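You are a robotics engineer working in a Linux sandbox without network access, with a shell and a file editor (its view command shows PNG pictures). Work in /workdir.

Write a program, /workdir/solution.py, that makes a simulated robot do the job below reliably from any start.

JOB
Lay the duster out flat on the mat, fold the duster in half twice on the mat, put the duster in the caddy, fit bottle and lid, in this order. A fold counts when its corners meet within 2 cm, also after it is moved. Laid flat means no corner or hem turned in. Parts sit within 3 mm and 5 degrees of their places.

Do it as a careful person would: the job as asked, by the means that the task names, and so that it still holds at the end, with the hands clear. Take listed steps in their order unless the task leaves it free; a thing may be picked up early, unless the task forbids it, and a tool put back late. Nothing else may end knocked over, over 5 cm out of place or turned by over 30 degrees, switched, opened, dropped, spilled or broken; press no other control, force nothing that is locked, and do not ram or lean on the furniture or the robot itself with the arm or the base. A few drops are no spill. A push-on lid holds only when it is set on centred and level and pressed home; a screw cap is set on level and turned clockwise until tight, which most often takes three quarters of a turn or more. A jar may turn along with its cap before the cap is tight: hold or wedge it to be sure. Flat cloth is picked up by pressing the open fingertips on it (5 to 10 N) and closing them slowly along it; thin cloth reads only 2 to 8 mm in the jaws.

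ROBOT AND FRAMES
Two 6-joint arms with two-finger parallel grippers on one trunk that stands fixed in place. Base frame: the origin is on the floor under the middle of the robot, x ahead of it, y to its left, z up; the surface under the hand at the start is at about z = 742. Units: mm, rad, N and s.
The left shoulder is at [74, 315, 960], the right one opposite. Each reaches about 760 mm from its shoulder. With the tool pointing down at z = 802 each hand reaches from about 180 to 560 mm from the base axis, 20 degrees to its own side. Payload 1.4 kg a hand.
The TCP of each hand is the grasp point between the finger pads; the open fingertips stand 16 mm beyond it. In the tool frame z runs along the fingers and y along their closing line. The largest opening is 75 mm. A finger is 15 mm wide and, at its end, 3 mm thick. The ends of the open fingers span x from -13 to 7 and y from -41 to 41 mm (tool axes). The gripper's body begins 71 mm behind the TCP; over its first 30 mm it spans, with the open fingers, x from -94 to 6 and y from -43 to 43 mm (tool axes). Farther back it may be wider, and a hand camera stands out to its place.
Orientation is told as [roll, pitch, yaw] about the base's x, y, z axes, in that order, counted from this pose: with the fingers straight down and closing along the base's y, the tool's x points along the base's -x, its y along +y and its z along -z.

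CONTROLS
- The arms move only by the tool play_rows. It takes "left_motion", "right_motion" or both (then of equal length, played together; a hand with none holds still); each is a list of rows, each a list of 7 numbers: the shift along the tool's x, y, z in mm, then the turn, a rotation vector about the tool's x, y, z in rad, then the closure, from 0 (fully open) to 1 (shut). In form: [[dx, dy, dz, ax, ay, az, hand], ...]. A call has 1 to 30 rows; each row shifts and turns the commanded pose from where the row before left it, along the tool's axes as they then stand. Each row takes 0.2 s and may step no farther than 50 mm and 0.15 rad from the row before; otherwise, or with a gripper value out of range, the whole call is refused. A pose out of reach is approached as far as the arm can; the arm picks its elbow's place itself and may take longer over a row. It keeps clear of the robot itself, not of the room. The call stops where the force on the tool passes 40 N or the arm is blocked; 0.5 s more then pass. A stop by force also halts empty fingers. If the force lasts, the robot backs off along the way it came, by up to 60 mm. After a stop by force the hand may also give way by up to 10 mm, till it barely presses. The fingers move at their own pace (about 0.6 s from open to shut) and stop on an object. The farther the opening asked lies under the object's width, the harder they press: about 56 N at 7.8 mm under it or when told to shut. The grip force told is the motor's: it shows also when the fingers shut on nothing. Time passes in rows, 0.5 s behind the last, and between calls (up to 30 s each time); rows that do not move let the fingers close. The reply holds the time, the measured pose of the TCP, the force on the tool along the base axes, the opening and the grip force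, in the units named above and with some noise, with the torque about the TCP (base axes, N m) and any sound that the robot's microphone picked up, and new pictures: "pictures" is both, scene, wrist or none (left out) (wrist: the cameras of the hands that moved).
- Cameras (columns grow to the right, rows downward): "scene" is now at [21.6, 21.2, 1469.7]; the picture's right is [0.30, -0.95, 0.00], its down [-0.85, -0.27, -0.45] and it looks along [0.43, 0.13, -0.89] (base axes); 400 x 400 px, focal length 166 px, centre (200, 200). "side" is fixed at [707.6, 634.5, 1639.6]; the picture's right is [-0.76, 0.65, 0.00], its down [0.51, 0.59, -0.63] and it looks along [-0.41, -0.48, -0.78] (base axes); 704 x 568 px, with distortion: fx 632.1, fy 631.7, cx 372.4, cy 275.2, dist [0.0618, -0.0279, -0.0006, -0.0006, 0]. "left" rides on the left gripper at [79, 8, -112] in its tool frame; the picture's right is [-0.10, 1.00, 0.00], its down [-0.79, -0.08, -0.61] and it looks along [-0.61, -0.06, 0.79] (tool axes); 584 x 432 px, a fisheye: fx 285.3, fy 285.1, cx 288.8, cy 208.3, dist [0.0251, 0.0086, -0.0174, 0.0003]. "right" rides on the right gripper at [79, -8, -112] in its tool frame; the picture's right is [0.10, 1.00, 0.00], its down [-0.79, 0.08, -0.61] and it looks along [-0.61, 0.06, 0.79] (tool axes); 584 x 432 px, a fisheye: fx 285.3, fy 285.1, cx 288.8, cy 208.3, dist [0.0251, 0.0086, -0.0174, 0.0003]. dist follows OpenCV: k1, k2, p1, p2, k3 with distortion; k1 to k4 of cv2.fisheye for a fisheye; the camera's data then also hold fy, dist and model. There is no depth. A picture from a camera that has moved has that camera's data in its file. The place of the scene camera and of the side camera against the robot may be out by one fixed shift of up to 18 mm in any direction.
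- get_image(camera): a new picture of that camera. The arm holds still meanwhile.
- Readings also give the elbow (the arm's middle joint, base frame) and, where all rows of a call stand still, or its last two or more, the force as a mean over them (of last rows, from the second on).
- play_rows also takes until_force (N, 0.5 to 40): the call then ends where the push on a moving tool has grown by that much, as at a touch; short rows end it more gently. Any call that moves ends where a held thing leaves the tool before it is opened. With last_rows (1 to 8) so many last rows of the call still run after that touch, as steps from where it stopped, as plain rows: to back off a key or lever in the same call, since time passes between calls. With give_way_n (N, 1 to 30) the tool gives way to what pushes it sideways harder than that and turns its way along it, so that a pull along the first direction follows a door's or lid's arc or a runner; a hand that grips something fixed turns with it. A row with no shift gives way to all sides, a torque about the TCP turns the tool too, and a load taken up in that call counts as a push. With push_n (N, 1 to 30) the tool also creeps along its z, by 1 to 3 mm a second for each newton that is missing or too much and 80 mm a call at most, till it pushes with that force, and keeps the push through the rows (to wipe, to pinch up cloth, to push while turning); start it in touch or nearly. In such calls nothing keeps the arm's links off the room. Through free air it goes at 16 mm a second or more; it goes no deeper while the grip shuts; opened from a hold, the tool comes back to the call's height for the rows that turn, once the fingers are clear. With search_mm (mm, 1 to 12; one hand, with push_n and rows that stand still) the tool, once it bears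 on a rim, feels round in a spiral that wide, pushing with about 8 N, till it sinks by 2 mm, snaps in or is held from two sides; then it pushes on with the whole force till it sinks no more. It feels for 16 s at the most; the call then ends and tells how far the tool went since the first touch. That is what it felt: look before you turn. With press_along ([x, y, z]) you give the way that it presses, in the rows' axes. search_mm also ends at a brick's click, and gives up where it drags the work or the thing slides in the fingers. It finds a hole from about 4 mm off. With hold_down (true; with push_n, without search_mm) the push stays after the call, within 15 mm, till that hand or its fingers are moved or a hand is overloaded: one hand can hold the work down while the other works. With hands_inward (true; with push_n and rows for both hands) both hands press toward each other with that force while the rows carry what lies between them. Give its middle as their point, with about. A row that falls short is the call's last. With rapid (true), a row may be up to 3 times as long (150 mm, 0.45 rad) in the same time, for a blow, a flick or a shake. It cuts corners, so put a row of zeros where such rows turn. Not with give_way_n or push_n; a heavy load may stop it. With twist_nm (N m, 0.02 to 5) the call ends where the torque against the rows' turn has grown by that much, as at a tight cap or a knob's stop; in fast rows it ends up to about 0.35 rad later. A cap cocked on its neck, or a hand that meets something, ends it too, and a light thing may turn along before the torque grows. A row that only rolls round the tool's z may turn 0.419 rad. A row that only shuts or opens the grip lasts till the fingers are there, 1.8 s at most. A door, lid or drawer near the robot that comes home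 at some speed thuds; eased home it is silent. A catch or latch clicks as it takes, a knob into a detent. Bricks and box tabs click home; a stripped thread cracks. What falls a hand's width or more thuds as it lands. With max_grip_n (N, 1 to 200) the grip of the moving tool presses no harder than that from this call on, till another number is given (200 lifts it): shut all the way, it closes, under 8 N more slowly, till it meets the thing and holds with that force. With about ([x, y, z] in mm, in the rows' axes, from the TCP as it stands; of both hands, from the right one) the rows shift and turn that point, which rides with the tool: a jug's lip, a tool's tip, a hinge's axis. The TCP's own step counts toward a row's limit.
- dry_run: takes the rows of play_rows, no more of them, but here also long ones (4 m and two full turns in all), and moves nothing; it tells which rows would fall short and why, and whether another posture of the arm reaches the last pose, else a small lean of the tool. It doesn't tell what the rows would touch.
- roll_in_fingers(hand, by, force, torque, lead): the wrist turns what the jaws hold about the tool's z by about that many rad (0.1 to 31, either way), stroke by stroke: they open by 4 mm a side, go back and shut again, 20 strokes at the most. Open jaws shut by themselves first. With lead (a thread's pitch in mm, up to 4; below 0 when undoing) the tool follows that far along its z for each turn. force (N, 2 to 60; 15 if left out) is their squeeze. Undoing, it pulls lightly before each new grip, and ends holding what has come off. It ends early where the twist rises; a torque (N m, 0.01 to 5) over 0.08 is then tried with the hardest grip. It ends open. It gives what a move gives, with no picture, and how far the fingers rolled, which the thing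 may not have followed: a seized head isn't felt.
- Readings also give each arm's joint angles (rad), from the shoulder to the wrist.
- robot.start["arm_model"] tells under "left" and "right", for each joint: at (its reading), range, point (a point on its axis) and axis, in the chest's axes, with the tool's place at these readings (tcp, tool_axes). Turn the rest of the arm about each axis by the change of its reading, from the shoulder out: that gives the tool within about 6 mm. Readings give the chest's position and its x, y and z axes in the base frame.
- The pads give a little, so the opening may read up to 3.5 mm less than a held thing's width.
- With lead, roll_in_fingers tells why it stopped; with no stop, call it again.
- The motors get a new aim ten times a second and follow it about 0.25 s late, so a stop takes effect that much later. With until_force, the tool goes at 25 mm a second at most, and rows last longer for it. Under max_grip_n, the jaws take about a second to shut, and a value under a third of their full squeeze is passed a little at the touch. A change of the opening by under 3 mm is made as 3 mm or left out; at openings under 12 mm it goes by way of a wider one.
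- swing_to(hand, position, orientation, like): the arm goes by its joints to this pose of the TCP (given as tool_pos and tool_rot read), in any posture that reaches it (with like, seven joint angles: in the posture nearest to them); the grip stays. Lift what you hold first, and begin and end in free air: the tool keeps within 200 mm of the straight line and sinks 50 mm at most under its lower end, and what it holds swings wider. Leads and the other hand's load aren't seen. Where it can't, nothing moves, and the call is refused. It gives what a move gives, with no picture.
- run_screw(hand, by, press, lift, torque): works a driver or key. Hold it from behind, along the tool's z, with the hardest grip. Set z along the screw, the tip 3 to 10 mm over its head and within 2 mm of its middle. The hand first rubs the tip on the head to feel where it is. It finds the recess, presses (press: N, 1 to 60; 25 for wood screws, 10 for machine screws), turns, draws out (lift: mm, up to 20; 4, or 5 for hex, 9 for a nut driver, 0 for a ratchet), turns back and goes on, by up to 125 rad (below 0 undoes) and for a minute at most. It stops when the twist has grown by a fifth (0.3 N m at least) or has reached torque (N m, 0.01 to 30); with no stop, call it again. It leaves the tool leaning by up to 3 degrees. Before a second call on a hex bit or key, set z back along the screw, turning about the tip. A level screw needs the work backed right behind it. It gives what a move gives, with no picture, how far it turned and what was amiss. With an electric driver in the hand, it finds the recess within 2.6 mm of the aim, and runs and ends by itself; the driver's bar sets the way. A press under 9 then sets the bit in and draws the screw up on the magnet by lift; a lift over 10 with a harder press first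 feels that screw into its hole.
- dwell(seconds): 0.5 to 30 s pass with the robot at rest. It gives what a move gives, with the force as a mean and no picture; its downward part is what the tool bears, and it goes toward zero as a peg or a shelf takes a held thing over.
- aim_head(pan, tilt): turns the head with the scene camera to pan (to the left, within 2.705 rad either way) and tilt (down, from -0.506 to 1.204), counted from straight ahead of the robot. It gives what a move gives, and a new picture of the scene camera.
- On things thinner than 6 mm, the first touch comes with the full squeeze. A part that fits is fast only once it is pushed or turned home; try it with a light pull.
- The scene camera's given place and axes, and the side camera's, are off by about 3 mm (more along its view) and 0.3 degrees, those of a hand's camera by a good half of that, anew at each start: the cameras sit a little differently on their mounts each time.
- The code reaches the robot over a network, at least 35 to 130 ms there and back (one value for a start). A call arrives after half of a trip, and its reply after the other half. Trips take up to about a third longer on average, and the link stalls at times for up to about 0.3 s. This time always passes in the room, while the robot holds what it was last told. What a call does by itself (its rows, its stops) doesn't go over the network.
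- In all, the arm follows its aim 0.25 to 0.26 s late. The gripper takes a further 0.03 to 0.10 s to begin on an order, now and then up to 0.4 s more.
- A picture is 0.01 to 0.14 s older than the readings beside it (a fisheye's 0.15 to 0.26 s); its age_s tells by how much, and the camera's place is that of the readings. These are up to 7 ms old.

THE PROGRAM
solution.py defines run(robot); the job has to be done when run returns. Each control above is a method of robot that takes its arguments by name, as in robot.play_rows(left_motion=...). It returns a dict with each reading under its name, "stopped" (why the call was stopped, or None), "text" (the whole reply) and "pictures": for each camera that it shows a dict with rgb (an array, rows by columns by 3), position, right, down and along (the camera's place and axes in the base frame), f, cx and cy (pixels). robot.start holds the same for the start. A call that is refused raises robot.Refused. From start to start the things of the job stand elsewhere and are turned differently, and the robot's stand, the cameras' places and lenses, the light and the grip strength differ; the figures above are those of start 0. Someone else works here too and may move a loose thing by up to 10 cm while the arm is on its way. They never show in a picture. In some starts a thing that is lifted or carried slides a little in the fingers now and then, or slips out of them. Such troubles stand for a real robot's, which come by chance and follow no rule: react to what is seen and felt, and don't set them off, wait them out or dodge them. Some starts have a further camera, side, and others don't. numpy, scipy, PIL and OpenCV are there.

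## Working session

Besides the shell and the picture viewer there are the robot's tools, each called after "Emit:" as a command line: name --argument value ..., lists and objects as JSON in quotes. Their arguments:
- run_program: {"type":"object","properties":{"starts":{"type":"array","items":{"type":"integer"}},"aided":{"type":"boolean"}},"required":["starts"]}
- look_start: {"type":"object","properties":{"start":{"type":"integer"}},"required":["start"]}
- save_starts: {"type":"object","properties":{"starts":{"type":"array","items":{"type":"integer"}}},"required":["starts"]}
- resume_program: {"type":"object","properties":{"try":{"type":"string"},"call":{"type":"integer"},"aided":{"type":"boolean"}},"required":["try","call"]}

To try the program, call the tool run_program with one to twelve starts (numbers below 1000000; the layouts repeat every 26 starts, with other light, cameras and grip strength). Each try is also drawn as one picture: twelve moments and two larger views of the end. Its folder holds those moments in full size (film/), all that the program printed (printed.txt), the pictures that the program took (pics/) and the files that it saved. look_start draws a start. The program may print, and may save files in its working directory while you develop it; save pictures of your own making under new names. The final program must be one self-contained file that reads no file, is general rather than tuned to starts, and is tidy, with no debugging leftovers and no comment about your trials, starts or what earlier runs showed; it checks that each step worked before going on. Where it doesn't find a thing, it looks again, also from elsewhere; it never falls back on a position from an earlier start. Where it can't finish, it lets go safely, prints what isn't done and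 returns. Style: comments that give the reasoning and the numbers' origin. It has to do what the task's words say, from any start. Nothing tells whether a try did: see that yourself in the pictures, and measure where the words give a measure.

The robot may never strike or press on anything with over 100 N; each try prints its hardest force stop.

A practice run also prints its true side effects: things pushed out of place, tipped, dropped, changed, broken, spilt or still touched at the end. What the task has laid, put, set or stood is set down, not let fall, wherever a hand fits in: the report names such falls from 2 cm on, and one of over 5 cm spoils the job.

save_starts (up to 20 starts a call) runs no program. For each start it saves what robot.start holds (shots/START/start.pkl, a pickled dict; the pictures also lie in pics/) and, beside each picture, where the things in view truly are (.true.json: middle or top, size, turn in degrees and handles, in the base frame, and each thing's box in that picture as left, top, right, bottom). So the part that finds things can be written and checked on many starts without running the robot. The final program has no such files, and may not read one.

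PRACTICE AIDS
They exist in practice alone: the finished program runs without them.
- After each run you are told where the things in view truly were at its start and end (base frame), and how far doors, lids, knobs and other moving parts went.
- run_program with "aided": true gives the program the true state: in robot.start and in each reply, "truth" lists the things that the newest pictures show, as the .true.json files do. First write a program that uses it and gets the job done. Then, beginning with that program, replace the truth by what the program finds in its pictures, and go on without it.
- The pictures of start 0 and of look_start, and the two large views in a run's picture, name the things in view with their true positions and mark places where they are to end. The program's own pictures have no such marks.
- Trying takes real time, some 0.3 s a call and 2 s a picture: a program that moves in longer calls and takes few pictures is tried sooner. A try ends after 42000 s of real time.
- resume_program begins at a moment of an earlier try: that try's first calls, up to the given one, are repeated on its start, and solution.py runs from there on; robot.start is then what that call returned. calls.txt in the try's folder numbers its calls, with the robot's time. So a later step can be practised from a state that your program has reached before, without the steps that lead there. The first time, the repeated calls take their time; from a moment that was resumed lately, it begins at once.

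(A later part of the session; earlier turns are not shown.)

```bash
cd /workdir && cat src/p4_looking.py src/p6_cloth_sight.py src/dev.py
```

```text
# ----------------------------------------------------------------------------
# Looking
# ----------------------------------------------------------------------------

def scene_view(rig, target):
    """A picture from the head, turned to the target."""
    pan = np.clip(heading(target), -2.7, 2.7)
    tilt = np.clip(np.arctan2(1470 - MAT_Z, norm(target[:2]) - 20), 0, 1.2)   # the head is at z = 1470
    return View(rig.take(rig.robot.aim_head(pan=float(pan), tilt=float(tilt)))["pictures"]["scene"])


def find_mat(view):
    """The mat in a picture from the head, or None."""
    for part in blobs(view.blue(), 300):
        points = view.on_plane(np.argwhere(part)[:, ::-1], MAT_Z)[:, :2]
        centre, size, angle = cv2.minAreaRect(points.astype(np.float32))
        if np.abs(np.array(size) / (2 * MAT_HALF) - 1).max() > 0.15:
            continue
        border = view.on_plane(mat_border(view), MAT_Z)
        first = np.r_[centre, wrap(np.radians(angle), np.pi / 2)]
        border = border[np.abs(Square(first[:2], first[2], MAT_HALF).outside(border)) < 25]
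        if len(border) > 60:
            fit = least_squares(lambda x: Square(x[:2], x[2], MAT_HALF).outside(border), first,
                                loss="soft_l1", f_scale=3, x_scale=[1, 1, 0.005]).x
            return Square(fit[:2], fit[2], MAT_HALF)
    return None


def viewpoint(rig, hand, points, distance, unlike=(), divide=None):
    """A pose from which the hand's camera sees these points steeply and past its shut fingers.

    With `divide`, the arm keeps to its own side of that y, for the other's sake."""
    offset, mount = hand_camera(hand)
    points, now = np.reshape(points, (-1, 3)), rig.angles(hand)
    centre, best = points.mean(0), (np.inf, None)
    home, rng = bearing(hand, centre), np.random.default_rng(0)
    for _ in range(5000):
        rot = turn(rng.uniform(-0.2, 1.0) * at(along(home - np.pi / 2), 0)) @ \
            facing(home + rng.uniform(-2.0, 2.0), rng.uniform(-0.7, 0.3))
        sight = rot @ mount @ unit([rng.uniform(-0.6, 0.6), rng.uniform(-0.5, -0.1), 1])
        eye = centre - sight * distance * rng.uniform(0.85, 1.2)
        p = eye - rot @ offset
        if sight[2] > -0.7 or not reaches(hand, p, rot):
            continue
        c = (points - eye) @ rot @ mount
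        radius = np.hypot(c[:, 0], c[:, 1]) + 1e-9
        uv = (289, 208) + 285 * c[:, :2] * (np.arctan2(radius, c[:, 2]) / radius)[:, None]
        seen = (uv[:, 1] > 12) & (np.hypot(*(uv - (289, 208)).T) < 275) & ~behind_gripper(uv, 0)
        q = inverse(hand, p, rot)[0]
        cost = 8 * (1 - seen.mean()) + 3 * (1 + sight[2]) + abs(norm(eye - centre) / distance - 1)
        cost += 0.1 * np.abs(q - now).max() + sum(max(0.0, 1.5 - norm(eye - v.p) / 100) for v in unlike)
        if cost >= best[0]:
            continue
        shape = balls(hand, q)
        if divide is None:
            apart = gap(shape, balls(OTHER[hand], rig.angles(OTHER[hand])))
        else:
            apart = 2 * (SIDE[hand] * (shape[:, 1] - divide) - shape[:, 3]).min()
        if apart > 30 and rig.room_gap(shape) > 25:
            best = cost, (p, rot)
    if best[1] is None:
        raise Failed("the %s hand finds no place to look from" % hand)
    return best[1]


def park(rig, hands, still=0):
    goals = {hand: rest_stance(hand) for hand in hands
             if norm(rig.arms[hand].goal[0] - rest_stance(hand).pose(hand)[0]) > 1}
    if goals:
        rig.swing(goals, still)


def look_at(rig, hands, points, distance, unlike=()):
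    """Moves these empty hands to good viewpoints and takes a picture with each."""
    divide = float(np.clip(np.mean(points, axis=0)[1], -20, 80)) if len(hands) == 2 else None
    poses = {hand: viewpoint(rig, hand, points, distance, unlike, divide) for hand in hands}
    for hand in hands:
        rig.arms[hand].closure = 1.0
    rig.swing(poses, still=3)
    return [rig.look(hand) for hand in hands]


def spread_over(square, z, count=5):
    grid = np.linspace(-1, 1, count)
    return np.array([at(square.place(square.half * np.array([a, b])), z) for a in grid for b in grid])


def leaflet_boxes(mat, foot):
    """The leaflet stands behind the job's things and leans back; it is 265 mm high."""
    return {"leaflet's foot": (Square(mat.place((foot + 530, 0)), mat.yaw, 500), 830.0),
            "leaflet's top": (Square(mat.place((foot + 585, 0)), mat.yaw, 500), 1010.0)}


def calibrate(rig):
    """Finds the mat, then lets each hand see it from several sides until its pictures hold no surprise."""
    park(rig, SIDE, still=1)
    for target in ((430, 50), (430, 300), (430, -250), (700, 0)):
        rig.mat = find_mat(scene_view(rig, np.array(target, float)))
        if rig.mat is not None:
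            break
    else:
        raise Failed("the mat was not found")
    # Until the things are found, the hands keep above the tallest of them, the bottle.
    rig.room = {"things": (Square(rig.mat.centre, 0, 2000), 846.0), **leaflet_boxes(rig.mat, MAT_HALF)}
    seen, agreed = [], dict.fromkeys(SIDE, 0)
    for _ in range(6):
        seen = seen[-4:] + look_at(rig, SIDE, spread_over(rig.mat, MAT_Z), 430, unlike=seen)
        for hand, view in zip(SIDE, seen[-2:]):
            if view.support < 100 or (agreed[hand] and norm(view.surprise[:3]) > 16):
                rig.arms[hand].calibration, agreed[hand] = Calibration(hand), 0
            else:
                agreed[hand] += 1
        if min(agreed.values()) >= 2:
            break
    else:
        raise Failed("the hands do not see the mat's edges")
    # The head's camera may be out by 18 mm. That now shows as a shift of both arms'
    # bases; moving the mat instead keeps the sums about reach right.
    shift = np.mean([arm.calibration.mean[24:26] for arm in rig.arms.values()], axis=0)
    rig.mat.centre -= shift
    for arm in rig.arms.values():
        arm.calibration.mean[24:26] -= shift
        arm.goal = arm.pose()


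# ----------------------------------------------------------------------------
# Seeing the duster
# ----------------------------------------------------------------------------

DUSTER = 300.0          # its side, as it measures when flat
CLOTH_Z = MAT_Z + 2     # where its hems lie


def borders(mask, origin):
    """The outer border of each part of a map: anticlockwise, a point to each mm."""
    contours, _ = cv2.findContours(mask.astype(np.uint8), cv2.RETR_EXTERNAL, cv2.CHAIN_APPROX_NONE)
    for contour in sorted(contours, key=cv2.contourArea, reverse=True):
        if cv2.contourArea(contour) < 300:
            break
        points = ndimage.gaussian_filter1d(contour[:, 0, ::-1] + origin, 1.0, axis=0, mode="wrap")
        if np.sum(cross2(points, np.roll(points, -1, axis=0))) < 0:
            points = points[::-1]
        points = np.vstack([points, points[:1]])
        way = np.r_[0, np.cumsum(np.linalg.norm(np.diff(points, axis=0), axis=1))]
        yield np.c_[tuple(np.interp(np.arange(0, way[-1]), way, points[:, k]) for k in (0, 1))]


class Spot:
    """A point of the duster's outline, the way out of the cloth there, and where it was seen from."""

    def __init__(self, tip, out, eye):
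        self.tip, self.out, self.eye = at(tip, CLOTH_Z), out, eye


class Corner(Spot):
    """A point that juts out of the duster's outline."""

    def __init__(self, border, index, eye):
        steps, ways, feet, self.runs = np.arange(1, 200), [], [], []
        for side in (1, -1):
            edge = border[(index + side * steps) % len(border)]
            foot, way = edge[4:24].mean(0), unit(edge[14:24].mean(0) - edge[4:14].mean(0))
            straight = (np.abs(cross2(way, edge - foot)) < 2 + 0.08 * steps) & ((edge - foot) @ way > 0.9 * steps - 20)
            self.runs.append(int(np.argmin(np.r_[straight, False])))
            ways.append(way)
            feet.append(foot)
        self.angle = float(np.arccos(np.clip(ways[0] @ ways[1], -1, 1)))
        super().__init__(border[index], unit([ways[0][1] - ways[1][1], ways[1][0] - ways[0][0]] - ways[0] - ways[1]), eye)
        self.apex = feet[0] + ways[0] * cross2(feet[1] - feet[0], ways[1]) / max(cross2(ways[0], ways[1]), 0.1)
        self.blunt = norm(self.apex - border[index])
        self.creases = 0.0

    def rate(self):
        """0 to 1: how much it looks like a true corner that lies free.

        Those are square, sharp, smooth, and their hems run straight for a while.
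        A fold that meets a hem looks much the same, but shows a crease or a round tip."""
        square = 0.25 + 0.75 * min(ramp(self.angle, 2.3, 1.75), 0.5 + 0.5 * ramp(self.angle, 0.8, 1.25))
        sharp = 0.3 + 0.7 * ramp(self.blunt * np.sin(self.angle / 2), 5.5, 2.5)
        free = 0.25 + 0.45 * ramp(min(self.runs), 20, 60) + 0.3 * ramp(max(self.runs), 40, 130)
        self.quality = square * sharp * free * (0.45 + 0.55 * ramp(self.creases, 0.05, 0.02))


class Sighting:
    """The duster in one picture, as a map of the mat's plane with 1 mm to a cell."""

    def __init__(self, view, centre, half):
        cells = np.arange(-half, half + 1.0)
        grid = np.stack(np.meshgrid(centre[0] + cells, centre[1] + cells, [CLOTH_Z], indexing="ij"), -1)[:, :, 0]
        uv = view.project(grid).reshape(len(cells), len(cells), 2).astype(np.float32)

        def mapped(image):
            return cv2.remap(image.astype(np.float32), uv, None, cv2.INTER_LINEAR)

        self.origin, inside = grid[0, 0, :2], view.inside(uv)
        self.cloth = inside & (mapped(view.yellowness()) > 0.11)
        self.hidden = ~inside | (mapped(view.covered & ~view.yellow() & ~view.blue()) > 0.5)
        self.hidden &= ndimage.binary_dilation(ndimage.binary_erosion(self.hidden, iterations=3), iterations=4)
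        self.blind = ndimage.binary_dilation(self.hidden, iterations=4)
        self.cloth = ndimage.binary_fill_holes(self.cloth)
        shade = cv2.GaussianBlur(np.log(mapped(view.smooth[..., :2].sum(2)) + 10), (0, 0), 1.5)
        slope = np.hypot(*np.gradient(shade))
        within = ndimage.binary_erosion(self.cloth, iterations=6)
        self.corners = []
        for border in borders(self.cloth, self.origin):
            ahead, behind = np.roll(border, -14, axis=0) - border, border - np.roll(border, 14, axis=0)
            bend = np.arctan2(cross2(behind, ahead), np.sum(behind * ahead, axis=1))
            for index in np.flatnonzero((bend > 0.5) & (bend == ndimage.maximum_filter1d(bend, 25, mode="wrap"))):
                if self.blind[self.cell(border[(index + np.arange(-10, 11)) % len(border)])].any():
                    continue
                corner = Corner(border, index, view.p)
                near = within & (np.linalg.norm(grid - corner.tip, axis=2) < 42)
                corner.creases = float(np.percentile(slope[near], 95)) if near.any() else 1.0
                corner.rate()
                self.corners.append(corner)

    def cell(self, points):
        index = np.clip(np.round(np.asarray(points)[..., :2] - self.origin).astype(int), 0, len(self.cloth) - 1)
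        return index[..., 0], index[..., 1]


def meeting(eyes, points):
    """Where the rays from the eyes through the points pass nearest to each other, and by how much they miss."""
    across = [np.eye(3) - np.outer(*[unit(p - eye)] * 2) for eye, p in zip(eyes, points)]
    spot = np.linalg.solve(sum(across) + 1e-9 * np.eye(3), sum(a @ eye for a, eye in zip(across, eyes)))
    return spot, 2 * max(norm(a @ (spot - eye)) for a, eye in zip(across, eyes))


class Duster:
    """What one or two pictures tell of the duster: outline, area and corners."""

    def __init__(self, views, mat):
        sightings = [Sighting(view, mat.centre, MAT_HALF + 90) for view in views]
        # A raised part hides some mat behind it, but another piece for each camera.
        mask = np.any([s.cloth for s in sightings], axis=0) & np.all([s.cloth | s.blind for s in sightings], axis=0)
        parts = blobs(mask, 2500)
        if not parts:
            raise Failed("the duster was not found on the mat")
        first, last = sightings[0], sightings[-1]
        self.border = next(borders(parts[0], first.origin))
        self.spread = parts[0].sum() / DUSTER**2
        self.centre = np.argwhere(parts[0]).mean(0) + first.origin
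        self.unseen = int(np.sum(first.blind[first.cell(self.border)] & last.blind[last.cell(self.border)]))
        self.corners, left_over = [], sorted(last.corners if last is not first else [], key=lambda c: -c.quality)
        for corner in sorted(first.corners, key=lambda c: -c.quality):
            for twin in left_over:
                spot, miss = meeting((corner.eye, twin.eye), (corner.tip, twin.tip))
                if miss < 6 and MAT_Z - 10 < spot[2] < MAT_Z + 50 and corner.out @ twin.out > 0.7:
                    left_over.remove(twin)
                    corner.tip, corner.out = spot, unit(corner.out + twin.out)
                    # What stands off the mat mostly has other layers under it.
                    corner.quality = (corner.quality + twin.quality) / 2 * (0.5 + 0.5 * ramp(spot[2], 775, 752))
                    break
            else:
                corner.quality *= 0.9 if last is first or last.blind[last.cell(corner.tip)] else 0.4
            self.corners.append(corner)
        for corner in left_over:
            corner.quality *= 0.9 if first.blind[first.cell(corner.tip)] else 0.4
        self.corners = [c for c in self.corners + left_over
                        if np.linalg.norm(self.border - c.tip[:2], axis=1).min() < 22]
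        self.corners.sort(key=lambda c: -c.quality)

    def bulge(self, a, b):
        """How far the outline strays from the straight line between two of its points."""
        i, j = sorted(int(np.argmin(np.linalg.norm(self.border - p[:2], axis=1))) for p in (a, b))
        arcs = self.border[i:j + 1], np.vstack([self.border[j:], self.border[:i + 1]])
        return min(float(np.abs(cross2(unit((b - a)[:2]), arc - a[:2])).max()) for arc in arcs)


# ---- development only ----
import pickle, os, time
DEV = dict(views=[], truth=None, t=0, calls=0, log=[], rig=None)
def say(*a):
    s = ' '.join(np.array2string(np.asarray(x), precision=1, suppress_small=True) if isinstance(x, np.ndarray) else ('%.2f' % x if isinstance(x, float) else str(x)) for x in a)
    with open('dev.txt', 'a') as f: f.write('[%d %.0fs] %s\n' % (DEV['calls'], DEV['t'], s))
class Spy:
    def __init__(s, robot): s.r = robot; s.start = robot.start; s.Refused = robot.Refused; DEV['truth'] = robot.start.get('truth')
    def __getattr__(s, n):
        f = getattr(s.r, n)
        def g(**k):
            r = f(**k); DEV['calls'] += 1; DEV['t'] = r.get('t', DEV['t'])
            if r.get('truth'):
                old = {t['name'] + ('T' if 'top' in t else ''): t for t in DEV['truth'] or []}
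                old.update({t['name'] + ('T' if 'top' in t else ''): t for t in r['truth']}); DEV['truth'] = list(old.values())
            if r.get('stopped'): say('STOPPED', r['stopped'], '|', r.get('text','')[:0])
            if 'sound' in r.get('text', '') or 'heard' in r.get('text', ''): say('SOUND', [l for l in r['text'].split('\n') if 'sound' in l or 'heard' in l])
            return r
        return g
def truth(name, top=False):
    for t in DEV['truth'] or []:
        if t['name'] == name and ('top' in t) == top: return t
def keep(view, label=''):
    d = {k: (np.packbits(v) if k == 'covered' else v) for k, v in view.__dict__.items() if k not in ('smooth', 'share', 'rgb')}
    os.makedirs('views', exist_ok=True); n = len(DEV['views']); DEV['views'].append(0)
    cv2.imwrite('views/%03d.png' % n, view.rgb[:, :, ::-1])
    pickle.dump((d, label, DEV['truth'], DEV['calls'], DEV['rig'] and DEV['rig'].mat and DEV['rig'].mat.__dict__), open('views/%03d.pkl' % n, 'wb'))
    du = truth('duster')
    say('view', n, label, getattr(view, 'hand', ''), getattr(view, 'support', ''), *([view.surprise * [1, 1, 1, 57, 57, 57]] if hasattr(view, 'surprise') else []), *([np.array(du['own_corners']).astype(int).tolist(), du['lies_open']] if du else []))
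    return view
_look = Rig.look
def _look2(self, hand, *a, **k):
    DEV['rig'] = self
    import sys
    v=_look(self, hand, *a, **k); v.hand=hand; v.width=self.arms[hand].width
    return keep(v, sys._getframe(1).f_code.co_name.replace('<listcomp>','look_at'))
Rig.look = _look2
def side_view(rig, label='side'):
    try: keep(View(rig.robot.get_image(camera='side')['pictures']['side']), label)
    except rig.robot.Refused: pass
def _flat(o):
    if isinstance(o, Spy): return None
    if type(o).__name__ in globals() and hasattr(o, '__dict__'): return ('__obj__', type(o).__name__, _flat(o.__dict__))
    if isinstance(o, dict): return {k: _flat(v) for k, v in o.items()}
    if isinstance(o, (list, tuple)): return type(o)(_flat(v) for v in o)
    return o
def _unflat(o):
    if isinstance(o, tuple) and len(o) == 3 and isinstance(o[0], str) and o[0] == '__obj__':
        x = object.__new__(globals()[o[1]]); x.__dict__.update(_unflat(o[2])); return x
    if isinstance(o, dict): return {k: _unflat(v) for k, v in o.items()}
    if isinstance(o, (list, tuple)): return type(o)(_unflat(v) for v in o)
    return o
def save_state(obj, name):
    pickle.dump((_flat(obj), DEV['truth']), open('state_%s.pkl' % name, 'wb')); say('STATE', name)
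def load_state(path, robot):
    obj, DEV['truth'] = pickle.load(open(path, 'rb')); obj = _unflat(obj); getattr(obj, 'rig', obj).robot = robot; return obj
try: DEV['var']=int(os.getcwd().split('start')[-1].split('_')[0])
except Exception: DEV['var']=0
def tell(label,grips):
    if not grips: return say(label,None)
    du=truth('duster'); off=DEV['rig'].mat.centre-truth('mat',True)['top'][:2] if du else 0
    for h,(c,s) in grips.items():
        d=np.linalg.norm(np.array(du['own_corners'])[:,:2]+off-c.tip[:2],axis=1) if du else np.zeros(1)
        say(label,h,c.tip,'q',c.quality,'own',int(d.argmin()),float(d.min()),'yaw-out',int(np.degrees(wrap(s.yaw-heading(c.out)))),'pitch',s.pitch)
```

```bash
cd /workdir && cat src/p7_cloth_work.py
```

```text
# ----------------------------------------------------------------------------
# Handling the duster
# ----------------------------------------------------------------------------

INSET = 19.0        # a corner is pinched this far in, so both fingertips stand on cloth
BITE = 30.0         # opening for a pinch; it gathers a ridge half as high
PRESS = 6.0         # N; the task says 5 to 10
HELD = 0.3          # empty jaws read 0, one doubled layer about 1.6 mm
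SPAN = DUSTER - INSET * np.sqrt(2)      # between the pinches of two neighbouring corners


def work_square(mat):
    """Where the duster is laid out: well on the mat, and as near both arms as that allows."""
    play = MAT_HALF - DUSTER / 2 - 15
    return Square(mat.place(np.clip(mat.local(np.array([410.0, 0.0])), -play, play)), mat.yaw, DUSTER / 2)


def survey(rig, hands, square, distance=420):
    """Looks at the duster where it should be, and again from elsewhere if part of it is hidden."""
    duster, views = None, []
    for _ in range(3):
        views += look_at(rig, hands, spread_over(square, MAT_Z), distance, unlike=views)
        try:
            duster = Duster(views[-len(hands):], rig.mat)
        except Failed:
            square, distance = rig.mat, 480
            continue
        if duster.unseen < 15 or len(hands) == 1:
            break
        square = Square(duster.centre, 0, np.abs(duster.border - duster.centre).max())
    if duster is None:
        raise Failed("the duster was not found on the mat")
    return duster


def stances_at(rig, hand, tips, yaws):
    """Ways to set both fingertips down at this place, as (cost, stance), the best first.

    Far places need the hand swung forward, which works only when it faces away from its shoulder.
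    `yaws` are the wanted ones, counted from that direction."""
    found, home = [], bearing(hand, tips)
    for yaw in sorted({*np.clip(yaws, -1.8, 1.8), *np.arange(-1.8, 1.81, 0.15)}):
        for pitch in sorted(np.arange(-0.4, 0.81, 0.05), key=abs):
            stance = Stance(tips, home + yaw, pitch)
            pose = stance.leant(hand, 0)
            if reaches(hand, *pose) and reaches(hand, *stance.moved(25 * UP).leant(hand, 0)):
                if rig.room_gap(balls(hand, inverse(hand, *pose)[0])) > 0:
                    found.append((np.abs(yaw - np.array(yaws)).min() + 0.8 * abs(pitch), stance))
                break
    return sorted(found, key=lambda f: f[0])


def pinch_stances(rig, hand, corner, inset=INSET):
    """The jaws close across the corner's diagonal; the hand may face along it either way."""
    tips = at(corner.tip[:2] - inset * corner.out, MAT_Z)
    yaw = wrap(heading(corner.out) - bearing(hand, tips))
    return stances_at(rig, hand, tips, [yaw - np.pi, yaw, yaw + np.pi])


def holding(rig):
    return [hand for hand, arm in rig.arms.items() if arm.closure == 1 and HELD < arm.width < 20]


def find_again(view, corner):
    """The corner's tip as a close look shows it, or None if the duster is no longer there."""
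    sighting, best = Sighting(view, corner.tip, 90), (np.inf, None)
    for other in sighting.corners:
        spot, miss = meeting((corner.eye, other.eye), (corner.tip, other.tip))
        level = view.on_plane(view.project(other.tip), corner.tip[2])[0]
        # Two looks from much the same side don't tell the height.
        crossed = norm(np.cross(unit(spot - corner.eye), unit(spot - other.eye))) > 0.35
        tip = spot if crossed and miss < 5 and MAT_Z - 4 < spot[2] < MAT_Z + 40 else level
        if other.out @ corner.out > 0.6 and norm(tip[:2] - corner.tip[:2]) < 20:
            best = min(best, (norm(tip - corner.tip), tip), key=lambda b: b[0])
    if best[1] is not None:
        return best[1]
    inner, outer = (sighting.cell(corner.tip[:2] + reach * corner.out) for reach in (-14, 25))
    return corner.tip if (sighting.cloth | sighting.hidden)[inner] and not sighting.cloth[outer] else None


def pinch(rig, grips, bite=BITE, force=PRESS):
    """Pinches up the duster at {hand: (corner, stance)}, and tells which hands got hold of it.

    Someone may have moved it while the arm was on its way, so each hand looks again from close by."""
    for hand in grips:
        rig.arms[hand].closure = 1 - bite / OPENING
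    rig.swing({hand: stance.moved(at(-12 * along(stance.yaw), 75)) for hand, (_, stance) in grips.items()}, still=3)
    spots = {}
    for hand, (corner, stance) in grips.items():
        tip = find_again(rig.look(hand), corner)
        if tip is None:
            return []
        spots[hand] = stance.moved(at(tip - corner.tip, 0))

    def over(height):
        return {hand: stance.moved(height * UP) for hand, stance in spots.items()}

    rig.line((over(40), 25), (over(12), 14), still=1)
    rig.settle(grips, tries=1)
    rig.line((over(2), 10))
    rig.press(grips, force)
    rig.grip(dict.fromkeys(grips, 0), rows=4, still=1)
    rig.line((over(12), 8), (over(35), 15))
    return [hand for hand in grips if hand in holding(rig)]


def let_go(rig, hands, bite=BITE, force=0.0):
    """Opens as far as the pinch closed, which smooths its ridge out again, and rises."""
    if force:
        rig.press(hands, force)
    rig.grip(dict.fromkeys(hands, bite), rows=3, still=2)
    rig.line((rig.shifted(hands, 20 * UP), 10), (rig.shifted(hands, 110 * UP), 40))


def retreat(rig):
    """After a knock or a failed step: lets go, and gets both hands up and away."""
    for _ in range(3):
        try:
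            rig.grip(dict.fromkeys(SIDE, 55), still=2)
            rig.follow({hand: [raised(hand, *arm.goal)] for hand, arm in rig.arms.items()})
            park(rig, SIDE)
            return
        except Failed as failure:
            print("while backing off:", failure)


def draw_out(rig, hand):
    """Lifts the duster by one hand and trails it across the mat, ending low and still holding it."""
    mat, side, stance = rig.mat, SIDE[hand], rig.arms[hand].stance
    near = max(mat.local(np.array([300.0, 0.0]))[0], -160)
    start, end = mat.place((near + 180, -185 * side)), mat.place((near, 185 * side))
    # The diagonal of 424 mm, less the inset, just clears the mat from this height.
    top = Stance(at(start, MAT_Z + 410), bearing(hand, start))
    middle = (stance.tips[:2] + mat.centre) / 2
    park(rig, [OTHER[hand]])
    rig.line(({hand: Stance(at(middle, 980), wrist_yaw(hand, middle, stance.yaw))}, 40), ({hand: top}, 40), still=2)
    if hand in holding(rig):
        rig.line(({hand: Stance(at(end, MAT_Z + 50), wrist_yaw(hand, end, heading(start - end), 1.0))}, 30))


class Spreading:
    """The way in which both hands, from these stances, lift the duster, stretch it and lay it down."""

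    TOP = MAT_Z + DUSTER + 25

    def __init__(self, rig, stances, body):
        self.rig, self.stances, self.work = rig, stances, work_square(rig.mat)
        left, right = stances["left"].tips[:2], stances["right"].tips[:2]
        self.width, self.middle = norm(left - right), (left + right) / 2
        self.twist = wrap(self.work.yaw + np.pi / 2 - heading(left - right))
        # The held hem is drawn away from the robot or toward it, whichever keeps the same
        # face up: turning the duster over would twist the corners in the jaws.
        self.way = 1 if cross2(unit(left - right), body - self.middle) > -25 else -1

    def yaw(self, hand, place, share=1.0):
        """The hand's yaw, counted from its bearing, when it has turned along with the duster."""
        stance = self.stances[hand]
        home = bearing(hand, stance.tips)
        return wrap(stance.yaw - home) + share * self.twist + home - bearing(hand, place)

    def hold(self, middle, z, width, share=1.0):
        across = along(self.work.yaw + np.pi / 2 - (1 - share) * self.twist) * width / 2
        places = {hand: middle + side * across for hand, side in SIDE.items()}
        return {hand: Stance(at(p, z), bearing(hand, p) + np.clip(self.yaw(hand, p, share), -1.8, 1.8))
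                for hand, p in places.items()}

    def middle_at(self, ahead, width):
        """The held hem's middle, so far along the way; a wide hold moves toward the mat's middle."""
        mat, play = self.rig.mat, max(MAT_HALF - 25 - width / 2, 0)
        x, y = mat.local(self.work.place((self.way * ahead, 0)))
        return mat.place((x, np.clip(y, -play, play)))

    def hang(self, width):
        return self.hold(self.middle_at(SPAN / 2 - DUSTER - 15, width), self.TOP, width)

    def lift(self):
        width = max(self.width - 12, min(self.width, 230))
        legs = [(self.hold(self.middle + (self.work.centre - self.middle) * share, z, width, share), 40)
                for share, z in ((0.15, 860), (0.5, 960), (0.85, 1030))]
        return legs + [(self.hang(width), 40)]

    def is_clear(self):
        return self.rig.path_clearance(straight(self.stances, self.lift())) > 0

    def stretch(self):
        """Parts the hands until the soft arms stay behind their command, and tells the width."""
        arms = self.rig.arms
        width = norm(arms["left"].stance.tips - arms["right"].stance.tips)
        while width < DUSTER * np.sqrt(2) and len(holding(self.rig)) == 2:
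            width += 22
            self.rig.line((self.hang(width), 11), still=1)
            reached = norm(arms["left"].tips() - arms["right"].tips())
            say('stretch', width, reached, arms['left'].force, arms['right'].force) #DEV
            if width - reached > 14:
                return reached - 3
        return width

    def run(self):
        rig = self.rig
        rig.line(*self.lift())
        width = self.stretch()
        side_view(rig) #DEV
        if len(holding(rig)) < 2:
            return
        ends = {}
        for hand, stance in self.hold(self.middle_at(SPAN / 2, width), MAT_Z + 4, width).items():
            found = stances_at(rig, hand, stance.tips, [self.yaw(hand, stance.tips)])
            ends[hand] = found[0][1] if found else stance
        back = at(-self.way * self.work.axes[0], 0)
        # The free hem meets the mat while the hands move on, so it trails instead of curling under.
        rig.line((self.hang(width), 20), ({hand: s.moved(45 * back + 25 * UP) for hand, s in ends.items()}, 30),
                 ({hand: s.moved(8 * back + 6 * UP) for hand, s in ends.items()}, 15), (ends, 6), still=1)
        let_go(rig, SIDE, force=DEV['var'] % 2 * 2.5)


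def best_pair(rig, duster, least):
    """Grips for both hands on what is most likely one hem, or None if no pair is worth `least`."""
    pairs = []
    for i, a in enumerate(duster.corners[:5]):
        for b in duster.corners[i + 1:9]:
            length = norm(a.tip - b.tip)
            worth = a.quality * (0.35 + 0.65 * ramp(b.quality, 0, 0.8))
            worth *= 0.3 + 0.7 * ramp(duster.bulge(a.tip, b.tip), 30, 12)
            worth *= 0.15 + 0.85 * ramp(length, 170, 270) * ramp(length, 335, 312)
            if worth > least and length > 185:
                pairs += [(worth, a, b), (worth, b, a)]
    known, best = {}, (least, None)
    for worth, *corners in sorted(pairs, key=lambda p: -p[0]):
        if worth <= best[0] or corners[0].tip[1] < corners[1].tip[1] - 110:
            continue
        for key in zip(SIDE, corners):
            if key not in known:
                known[key] = pinch_stances(rig, *key)[:8]
        choices = [(a[0] + b[0], a[1], b[1]) for a in known["left", corners[0]] for b in known["right", corners[1]]]
        for cost, left, right in sorted(choices, key=lambda c: c[0])[:20]:
            spreading = Spreading(rig, {"left": left, "right": right}, duster.centre)
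            value = worth * np.exp(-0.12 * cost - 0.1 * abs(spreading.twist))
            if value <= best[0]:
                break
            if rig.path_clearance({"left": [left.pose("left")], "right": [right.pose("right")]}) > 0 and spreading.is_clear():
                best = value, {"left": (corners[0], left), "right": (corners[1], right)}
                break
    say('pair', best[0], least) #DEV
    return best[1]


def best_first_grip(rig, duster):
    """One hand's grip on the likeliest corner; the hand on the mat's side trails it out more easily."""
    best = 0.0, None
    for corner in duster.corners[:6]:
        for hand in SIDE:
            for cost, stance in pinch_stances(rig, hand, corner)[:1]:
                value = corner.quality * np.exp(-0.25 * cost + SIDE[hand] * (rig.mat.centre[1] - 40) / 500)
                best = max(best, (value, {hand: (corner, stance)}), key=lambda b: b[0])
    return best[1]


def best_second_grip(rig, hand, duster):
    """The free hand's grip on the trailed-out duster: the held corner's neighbour, if that shows."""
    held, best = rig.arms[OTHER[hand]].stance, (0.0, None)
    for corner in duster.corners[:8]:
        length = norm(corner.tip - held.tips)
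        worth = corner.quality * (1 + 1.5 * ramp(length, 225, 260) * ramp(length, 320, 295))
        if length < 205 or worth <= best[0]:
            continue
        for cost, stance in pinch_stances(rig, hand, corner)[:6]:
            spreading = Spreading(rig, {hand: stance, OTHER[hand]: held}, duster.centre)
            if rig.path_clearance({hand: [stance.pose(hand)]}) > 0 and spreading.is_clear():
                best = max(best, (worth * np.exp(-0.15 * cost), {hand: (corner, stance)}), key=lambda b: b[0])
                break
    return best[1]


def spread_once(rig, duster, afresh):
    """One round of opening the duster out. Every round tends to free more of its hem and corners."""
    best = duster.corners[0].quality if duster.corners else 0
    grips = None if afresh else best_pair(rig, duster, max(best * (0.22 - 0.18 * ramp(duster.spread, 0.4, 0.8)), 0.02))
    if grips is None:
        grips = best_first_grip(rig, duster)
        if grips is None:
            raise Failed("no corner of the duster is in reach")
        park(rig, [hand for hand in SIDE if hand not in grips])
    tell('grips', grips) #DEV
    hands = pinch(rig, grips)
    say('held', hands, [a.width for a in rig.arms.values()]) #DEV
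    if len(hands) == 1:
        draw_out(rig, hands[0])
        free = OTHER[hands[0]]
        if hands[0] in holding(rig):
            duster = survey(rig, [free], Square(rig.mat.place((work_square(rig.mat).local(rig.mat.centre)[0] * -0.5, 70 * SIDE[free])), 0, 135), 370)
            grips = best_second_grip(rig, free, duster)
            tell('second', grips) #DEV
            if grips is not None:
                pinch(rig, grips)
        say('held', holding(rig), [a.width for a in rig.arms.values()]) #DEV
    if len(holding(rig)) == 2:
        Spreading(rig, {hand: arm.stance for hand, arm in rig.arms.items()}, duster.centre).run()
    for hand in holding(rig):
        # With one hand left on it, it is trailed out and set down rather than dropped.
        if rig.arms[hand].stance.tips[2] > MAT_Z + 60:
            draw_out(rig, hand)
        rig.line(({hand: rig.arms[hand].stance.raised_to(MAT_Z + 12)}, 20))
        let_go(rig, [hand])


def flat_corners(duster, mat):
    """The four corners (near right, far right, far left, near left) if the duster lies flat, else None.

    A corner that is turned in leaves a blunt outline and short sides; a turned-in hem or a pleat, too little area."""
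    if duster.spread < 0.955 or duster.unseen:
        return None
    corners = sorted(duster.corners[:4], key=lambda c: heading(mat.axes @ (c.tip[:2] - duster.centre)))
    if len(corners) < 4 or any(c.quality < 0.5 or mat.outside(c.tip) > 0 for c in corners):
        return None
    for a, b in zip(corners, corners[1:] + corners[:1]):
        if abs(norm(a.tip - b.tip) - DUSTER) > 12 or duster.bulge(a.tip, b.tip) > 10:
            return None
    return corners


def flatten(rig, rounds=14):
    """Opens the duster out until it lies flat on the mat, and returns its corners."""
    work, before = work_square(rig.mat), 0.0
    for _ in range(rounds):
        try:
            duster = survey(rig, SIDE, Square(work.centre, work.yaw, work.half + 20))
            corners = flat_corners(duster, rig.mat)
            say('ROUND', _, 'spread', duster.spread, 'true', truth('duster')['lies_open'] if truth('duster') else '', 'top', truth('duster')['top_z'] if truth('duster') else '', 'unseen', duster.unseen, [round(c.quality, 2) for c in duster.corners[:6]], corners is not None) #DEV
            if corners is not None:
                return corners
            # A round that opened nothing would only repeat itself: two layers were pinched as one.
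            afresh = duster.spread < min(before + 0.03, 0.62)
            before = 0.0 if afresh else duster.spread
            spread_once(rig, duster, afresh)
        except Failed as failure:
            print("while opening out the duster:", failure)
            say('FAILED', failure) #DEV
            retreat(rig)
    raise Failed("the duster does not lie flat")
```

```bash
cd /workdir && cat src/p8_parts_work.py
```

```text
# ----------------------------------------------------------------------------
# Handling the bottle and the lid. A part's pose is that of the middle of its foot.
# ----------------------------------------------------------------------------

class Hold:
    """How a part sits in the jaws, from its pose and the tool's at one moment."""

    def __init__(self, tool, part):
        self.offset, self.axes = tool[1].T @ (part[0] - tool[0]), tool[1].T @ part[1]

    def part(self, tool):
        return tool[0] + tool[1] @ self.offset, tool[1] @ self.axes

    def tool(self, p, rot):
        return p - rot @ self.axes.T @ self.offset, rot @ self.axes.T


class Bottle:
    name = "bottle"
    grip_height, width, squeeze = 68.0, 32.0, 25.0     # by its body; gently, as it may be thin plastic
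    radius, step = 16.0, 0.15                          # round, so any turn will do
    rim, tilt, shy, dip, press = WELL_Z, 0.2, 3.0, 1.0, 8.0
    find = staticmethod(find_bottle)

    @staticmethod
    def boxes(p, rot):
        return {"bottle": (Square(p, 0, 20), p[2] + 106)}

    @staticmethod
    def seat(caddy):
        return at(well_of(caddy), FLOOR_Z), turn(caddy.yaw * UP)

    @staticmethod
    def leads(caddy, seat):
        """The side of the foot that goes in first: toward the caddy, which leans the hand back."""
        return [-caddy.axes[0]]

    @staticmethod
    def measure(view, hold, caddy):
        """The hold and the caddy as a picture from over the well shows them."""
        p, rot = hold.part(view.tool)
        side = view.tool[1][:, 1]
        ahead, match = np.cross(side, UP), BottleMatch(view, view.cyan(), p + 40 * rot[:, 2])

        def pose(x):
            """It may have slid in the jaws, or swung about the line that they close along."""
            swing = turn(x[3] * side)
            return view.tool[0] + swing @ (p - view.tool[0]) + x[0] * ahead + x[1] * side + x[2] * UP, swing @ rot

        x, value = climb(lambda x: match(pose(x)[0], pose(x)[1][:, 2]) - 0.002 * norm(x * (0, 0, 1, 60)),
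                         np.zeros(4), (1.5, 1.5, 1.5, 0.02))
        say('in hand', x * (1, 1, 1, 57), value) #DEV
        if value < 0.45:
            return hold, caddy
        hidden = view.covered.astype(np.uint8)
        for hull, _ in bottle_bands(view, pose(x)[0], pose(x)[1][:, 2]):
            cv2.fillConvexPoly(hidden, np.round(hull).astype(np.int32), 1)
        view.covered = cv2.dilate(hidden, np.ones((9, 9))) > 0
        lines = CaddyMatch(view)
        first = max((np.r_[caddy.centre + (a, b), caddy.yaw] for a in range(-5, 6) for b in range(-5, 6)), key=lines)
        place = climb(lambda xy: lines(np.r_[xy, caddy.yaw]), first[:2], (0.5, 0.5), 3)[0]
        say('well', place - caddy.centre, lines.lines(np.r_[place, caddy.yaw]) * 100) #DEV
        return Hold(view.tool, pose(x)), Square(place, caddy.yaw, RIM_HALF)

    @staticmethod
    def is_home(view, seat):
        """The well hides its foot, so its shoulder tells: at the right height, and over the well."""
        cyan = view.cyan()
        match = BottleMatch(view, cyan, seat[0] + 60 * UP)
        value = climb(lambda xy: match(seat[0] + at(xy, 0)) - 0.02 * norm(xy), (0, 0), (1.5, 1.5), 2)[1]
        say('home', value, match(seat[0] + 30 * UP)) #DEV
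        return value > 0.3 and value > match(seat[0] + (WELL_Z - FLOOR_Z) * UP)


class Lid:
    name = "lid"
    grip_height, width, squeeze = PLATE + KNOB, 33.0, 200.0     # by the disc of its knob
    radius, step = 140.0, np.pi / 2
    rim, tilt, shy, dip, press = RIM_Z, 0.055, 5.0, -1.0, 18.0
    find = staticmethod(find_lid)

    @staticmethod
    def boxes(p, rot):
        return {"lid": (Square(p, heading(rot[:, 0]), LID_HALF), p[2] + PLATE + 2), "knob": (Square(p, 0, 17), p[2] + 42)}

    @staticmethod
    def seat(caddy):
        return at(caddy.centre, RIM_Z - LIP), turn(caddy.yaw * UP)

    @staticmethod
    def leads(caddy, seat):
        """The corner that goes in first is at the well's side, so the lid comes down clear of the bottle."""
        return [unit(caddy.axes[0] + side * caddy.axes[1]) for side in (1, -1)]

    @staticmethod
    def measure(view, hold, caddy):
        """The hold as a picture shows it; the lid hides the caddy."""
        for uv, _ in red_edges(view):
            lid = fit_lid(view, uv, *hold.part(view.tool), np.array([4, 4, 3, 0.05, 0.05, 0.05]))
            if lid is not None:
                say('in hand', lid[0] - hold.part(view.tool)[0], 57 * turn_vector(lid[1] @ hold.part(view.tool)[1].T)) #DEV
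                return Hold(view.tool, lid), caddy
        return hold, caddy

    @staticmethod
    def is_home(view, seat):
        """A lip that rests on the rim lifts the lid by 8 mm, or tilts it by 2.4 degrees."""
        lid = find_lid(view, seat[0][2], doubt=(20, 20, 6, 0.04, 0.04, 0.3))
        say('home', *((lid[0] - seat[0], 57 * lid[1][:2, 2]) if lid else ())) #DEV
        return lid is not None and norm(lid[0][:2] - seat[0][:2]) < 8 and lid[0][2] < seat[0][2] + 4 and norm(lid[1][:2, 2]) < 0.022


def search(rig, name, finder, places):
    """Looks at one place after another, each with the nearer hand, until the finder finds the thing."""
    views = []
    for place in places:
        hand = "left" if place.centre[1] > 0 else "right"
        park(rig, [OTHER[hand]])
        try:
            views += look_at(rig, [hand], spread_over(place, 770), 220 + 1.2 * place.half.max(), unlike=views[-2:])
        except Knocked:
            raise
        except Failed:
            continue
        found = finder(views[-1], place)
        if found is not None:
            return found
    raise Failed("the %s was not found" % name)


def table_places(rig, side):
    """Regions that cover the table within reach, those on one side of the mat first."""
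    beside = [(-10, 370), (150, 330), (60, 500), (-80, 300)]
    places = [(x, side * y) for x, y in beside] + [(0, 100), (0, -100)] + [(x, -side * y) for x, y in beside]
    return [Square(rig.mat.place(place), rig.mat.yaw, 160) for place in places]


def locate_caddy(rig, near=None):
    caddy = search(rig, "caddy", find_caddy, ([Square(near, 0, 130)] if near is not None else []) + table_places(rig, -1))
    rig.room["caddy"] = Square(caddy.centre, caddy.yaw, RIM_HALF + 3), RIM_Z + 2
    rig.room["well"] = Square(well_of(caddy), caddy.yaw, 21), WELL_Z + 2
    return caddy


def locate(rig, part):
    """The part's pose: first where it was last seen, then anywhere on the table."""
    last = rig.room.get(part.name)
    places = [Square(last[0].centre, 0, part.radius + 50)] * 2 if last else []
    p, rot = search(rig, part.name, lambda view, _: part.find(view, TABLE_Z + 1), places + table_places(rig, 1))
    p[2] = MAT_Z if rig.mat.outside(p) < 0 else TABLE_Z
    rig.room.update(part.boxes(p, rot))
    return p, rot


def take_stock(rig):
    """Finds the things round the mat, so that hands and duster keep off them. Returns the caddy."""
    lid, bottle, caddy = locate(rig, Lid), locate(rig, Bottle), locate_caddy(rig)
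    del rig.room["things"]
    mat = rig.mat
    rig.room.update(leaflet_boxes(mat, max(MAT_HALF, mat.local(bottle[0])[0] + 16)))
    # The lid may lie partly on the mat, and the duster could sweep the bottle over.
    left = min(MAT_HALF, mat.local(rig.room["lid"][0].corners())[:, 1].min() - 8, mat.local(bottle[0])[1] - 45)
    left = max(left, DUSTER / 2)
    rig.floor = Square(mat.place((0, (left - MAT_HALF) / 2)), mat.yaw, (MAT_HALF, (left + MAT_HALF) / 2))
    return caddy


def backed(pose, distance):
    return pose[0] - distance * pose[1][:, 2], pose[1]


class Transfer:
    """One hand's way of taking a part from one pose to another."""

    def __init__(self, rig, hand, part, source, target):
        self.rig, self.hand, self.part, self.source = rig, hand, part, source
        self.own = {name: rig.room.pop(name) for name in part.boxes(*source) if name in rig.room}
        self.height = self.clear_height(source[0], target[0])
        self.grasp, self.target = self.plan(target)
        rig.room.update(self.own)
        self.hold = None

    def clear_height(self, a, b):
        """It is carried low, but over whatever stands in its way."""
        way = np.linspace(a, b, 40)
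        tops = [top for name, (box, top) in self.rig.room.items()
                if "leaflet" not in name and box.distance(way).min() < self.part.radius + 15]
        return max([MAT_Z] + tops) + 18 + 0.06 * self.part.radius

    def plan(self, target):
        """The least forward swing of the hand that reaches both ends; the swing can't change on the way."""
        hand, (p, rot) = self.hand, self.source

        def workable(pose, rise):
            return all(reaches(hand, *other, spare=22) for other in (pose, (pose[0] + rise * UP, pose[1]), backed(pose, 80))) \
                and self.rig.room_gap(balls(hand, inverse(hand, *pose)[0])) > 0

        def turns(point, pitch, rise, first, step):
            yaws = sorted(wrap(first + np.arange(0, 2 * np.pi - 0.01, step) - bearing(hand, point)), key=abs)
            poses = [(point + self.part.grip_height * UP, facing(bearing(hand, point) + yaw, pitch))
                     for yaw in yaws if abs(yaw) < 0.9]
            return (pose for pose in poses if workable(pose, rise))

        for pitch in np.arange(0, 1.3, 0.05):
            for grasp in turns(p, pitch, self.height - p[2], bearing(hand, p), 0.15):
                hold = Hold(grasp, self.source)
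                first = heading(hold.tool(*target)[1][:, 1]) - np.pi / 2
                end = next(turns(target[0], pitch, max(self.height, self.part.rim + 35) - target[0][2], first, self.part.step), None)
                if end is not None:
                    return grasp, hold.part(end)
        return None, None

    def carry(self, *legs, still=0):
        """Each leg is the part's place and axes, the mm to a row, and maybe a force that it bears with."""
        arm = self.rig.arms[self.hand]
        (p, rot), commands = self.hold.part(arm.goal), []
        for to_p, to_rot, step, *force in legs:
            spin = turn_vector(to_rot @ rot.T)
            count = int(np.ceil(max(norm(to_p - p) / step, norm(spin) / min(0.1, step / 100), 1)))
            for share in np.arange(1, count + 1) / count:
                pose = self.hold.tool(p + share * (to_p - p), turn(share * spin) @ rot)
                commands.append((arm.pushing(pose, sum(force, np.zeros(3)), self.hold.offset), arm.closure))
            p, rot = to_p, to_rot
        self.rig.play({self.hand: commands}, still)
        if arm.width < self.part.width - 12:
            self.hold = None
            raise Failed("the %s slipped out of the jaws" % self.part.name)

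    def pick(self):
        """Someone may have moved the part while the arm was on its way, so the hand looks again from close by."""
        rig, hand, part, arm = self.rig, self.hand, self.part, self.rig.arms[self.hand]
        park(rig, [OTHER[hand]])
        arm.closure = 0.0
        rig.swing({hand: backed(self.grasp, 80)}, still=3)
        seen = part.find(rig.look(hand), self.source[0][2])
        if seen is None or norm(seen[0] - self.source[0]) > 15:
            raise Failed("the %s is no longer where it was" % part.name)
        shift = at(seen[0] - self.source[0], 0)
        spin = turn(wrap(heading(seen[1][:, 0]) - heading(self.source[1][:, 0]), part.step) * UP)
        grasp, self.source = (self.grasp[0] + shift, self.grasp[1]), (self.source[0] + shift, spin @ self.source[1])
        rig.follow({hand: [backed(grasp, distance) for distance in (60, 40, 22, 10, 0)]}, still=1)
        rig.settle([hand], within=1.0, tries=2)
        rig.grip({hand: part.width + 10})
        rig.grip({hand: 0}, still=1, max_grip_n=part.squeeze)
        say('picked', part.name, hand, shift, arm.width, 'pitch', float(np.arccos(-grasp[1][2, 2]))) #DEV
        if abs(arm.width - part.width) > 10:
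            self.release()
            raise Failed("the jaws missed the %s" % part.name)
        self.hold = Hold(arm.pose(), self.source)
        for name in self.own:
            del rig.room[name]

    def bring(self, p, rot, low):
        """Up, across, and down to this height over a place."""
        here, axes = self.hold.part(self.rig.arms[self.hand].goal)
        height = max(self.clear_height(here, p), here[2], low)
        self.carry((at(here, height), axes, 18), (at(p, height), rot, 35), (at(p, low), rot, 18), still=2)

    def release(self):
        rig, hand = self.rig, self.hand
        rig.grip({hand: self.part.width + 8}, still=1, max_grip_n=200)
        self.hold = None
        rig.grip({hand: self.part.width + 28})
        rig.follow({hand: [backed(rig.arms[hand].goal, distance) for distance in (10, 25, 50, 80)]}, still=2)

    def set_down(self, p, rot):
        self.bring(p, rot, p[2] + 15)
        self.hold = self.part.measure(self.rig.look(self.hand, learn=False), self.hold, None)[0] if 0 else self.hold
        self.rig.settle([self.hand], tries=1)
        self.carry((p + 4 * UP, rot, 6), (p, rot, 3, -2 * UP), still=1)
        self.release()
        self.rig.room.update(self.part.boxes(p, rot))

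    def fit(self, caddy):
        """Fits the part, and tells whether it sank to its place.

        The arm is good to 2 mm and the gap is about 1 mm. So the part goes in tilted and a
        little short of its place, is pushed against the wall that its low side meets, and is then righted."""
        rig, hand, part, arm = self.rig, self.hand, self.part, self.rig.arms[self.hand]
        rot = self.target[1]
        for attempt in range(4):
            self.bring(part.seat(caddy)[0], rot, part.rim + (35 if part is Bottle else 65))
            self.hold, caddy = part.measure(rig.look(hand, learn=False), self.hold, caddy)
            p = part.seat(caddy)[0]
            leads = part.leads(caddy, p)
            lead = at(leads[attempt % len(leads)], 0)
            tilted, mouth = turn(part.tilt * np.cross(UP, lead)) @ rot, at(p, part.rim)
            push = 2.0 * lead - 2.0 * UP
            shy = part.shy
            if (DEV['var'] + attempt) % 3 == 0: tilted, push, shy = rot, -2.0 * UP, 0 #DEV
            self.carry((mouth - shy * lead + 14 * UP, tilted, 15), still=1)
            rig.settle([hand], within=0.5)
            say('over', self.hold.part(arm.pose())[0] - mouth + shy * lead, 'shy', shy) #DEV
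            self.carry((mouth - shy * lead - part.dip * UP, tilted, 4), (mouth - part.dip * UP, tilted, 2), (mouth - part.dip * UP, tilted, 2, push),
                       (mouth - 2 * UP, rot, 2, push), (mouth - 6 * UP, rot, 2, push), still=2)
            depth = part.rim - self.hold.part(arm.pose())[0][2]
            say('eased', self.hold.part(arm.pose())[0] - mouth, arm.force) #DEV
            if depth > 4.5 or part is Lid:
                self.carry((p, rot, 6), (p, rot, 6, -part.press / 2 * UP), (p, rot, 6, -part.press * UP), still=2)
                depth = part.rim - self.hold.part(arm.pose())[0][2]
                say('pressed', self.hold.part(arm.pose())[0] - p, arm.force, arm.width) #DEV
                self.carry((p, rot, 6), still=1)
                dev_part(rig, hand, part) #DEV
                if part.rim - depth < p[2] + 3.5:
                    self.release()
                    rig.room.update(part.boxes(p, rot))
                    return part.is_home(rig.look(hand), (p, rot))
            else: #DEV
                dev_part(rig, hand, part) #DEV
        self.set_down(*self.source)
        return False


def handover(rig, part, pose, seat):
    """The left hand's way of bringing the part to a place on the mat from which the right one can fit it."""
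    floor, margin = rig.floor, min(part.radius, LID_HALF) + 15
    places = [floor.nearest((x, y), margin) for x in range(300, 601, 50) for y in range(-100, 151, 50)]
    others = [box for name, (box, _) in rig.room.items() if name not in part.boxes(*pose)]
    for place in sorted(places, key=lambda p: norm(p - (380, 0))):
        if min(box.distance(place) for box in others) > part.radius + 10:
            transfer = Transfer(rig, "left", part, pose, (at(place, MAT_Z), seat[1]))
            if transfer.grasp is not None and Transfer(rig, "right", part, transfer.target, seat).grasp is not None:
                return transfer
    raise Failed("the %s is out of reach" % part.name)


def fit_part(rig, part, caddy):
    """Only the left hand reaches the part and only the right one the caddy, so it goes by way of the mat."""
    for _ in range(7):
        transfer = None
        try:
            pose = locate(rig, part)
            transfer = Transfer(rig, "right", part, pose, part.seat(caddy))
            if transfer.grasp is None or pose[0][1] > rig.floor.corners()[:, 1].max():
                transfer = handover(rig, part, pose, part.seat(caddy))
                transfer.pick()
                transfer.set_down(*transfer.target)
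                continue
            caddy = locate_caddy(rig, caddy.centre)
            transfer = Transfer(rig, "right", part, pose, part.seat(caddy))
            transfer.pick()
            if transfer.fit(caddy):
                return caddy
        except Failed as failure:
            print("while fitting the %s: %s" % (part.name, failure))
            say('FAILED', failure) #DEV
            if transfer is not None and transfer.hold is not None:
                transfer.set_down(*transfer.source)
            retreat(rig)
    raise Failed("the %s is not fitted" % part.name)
```

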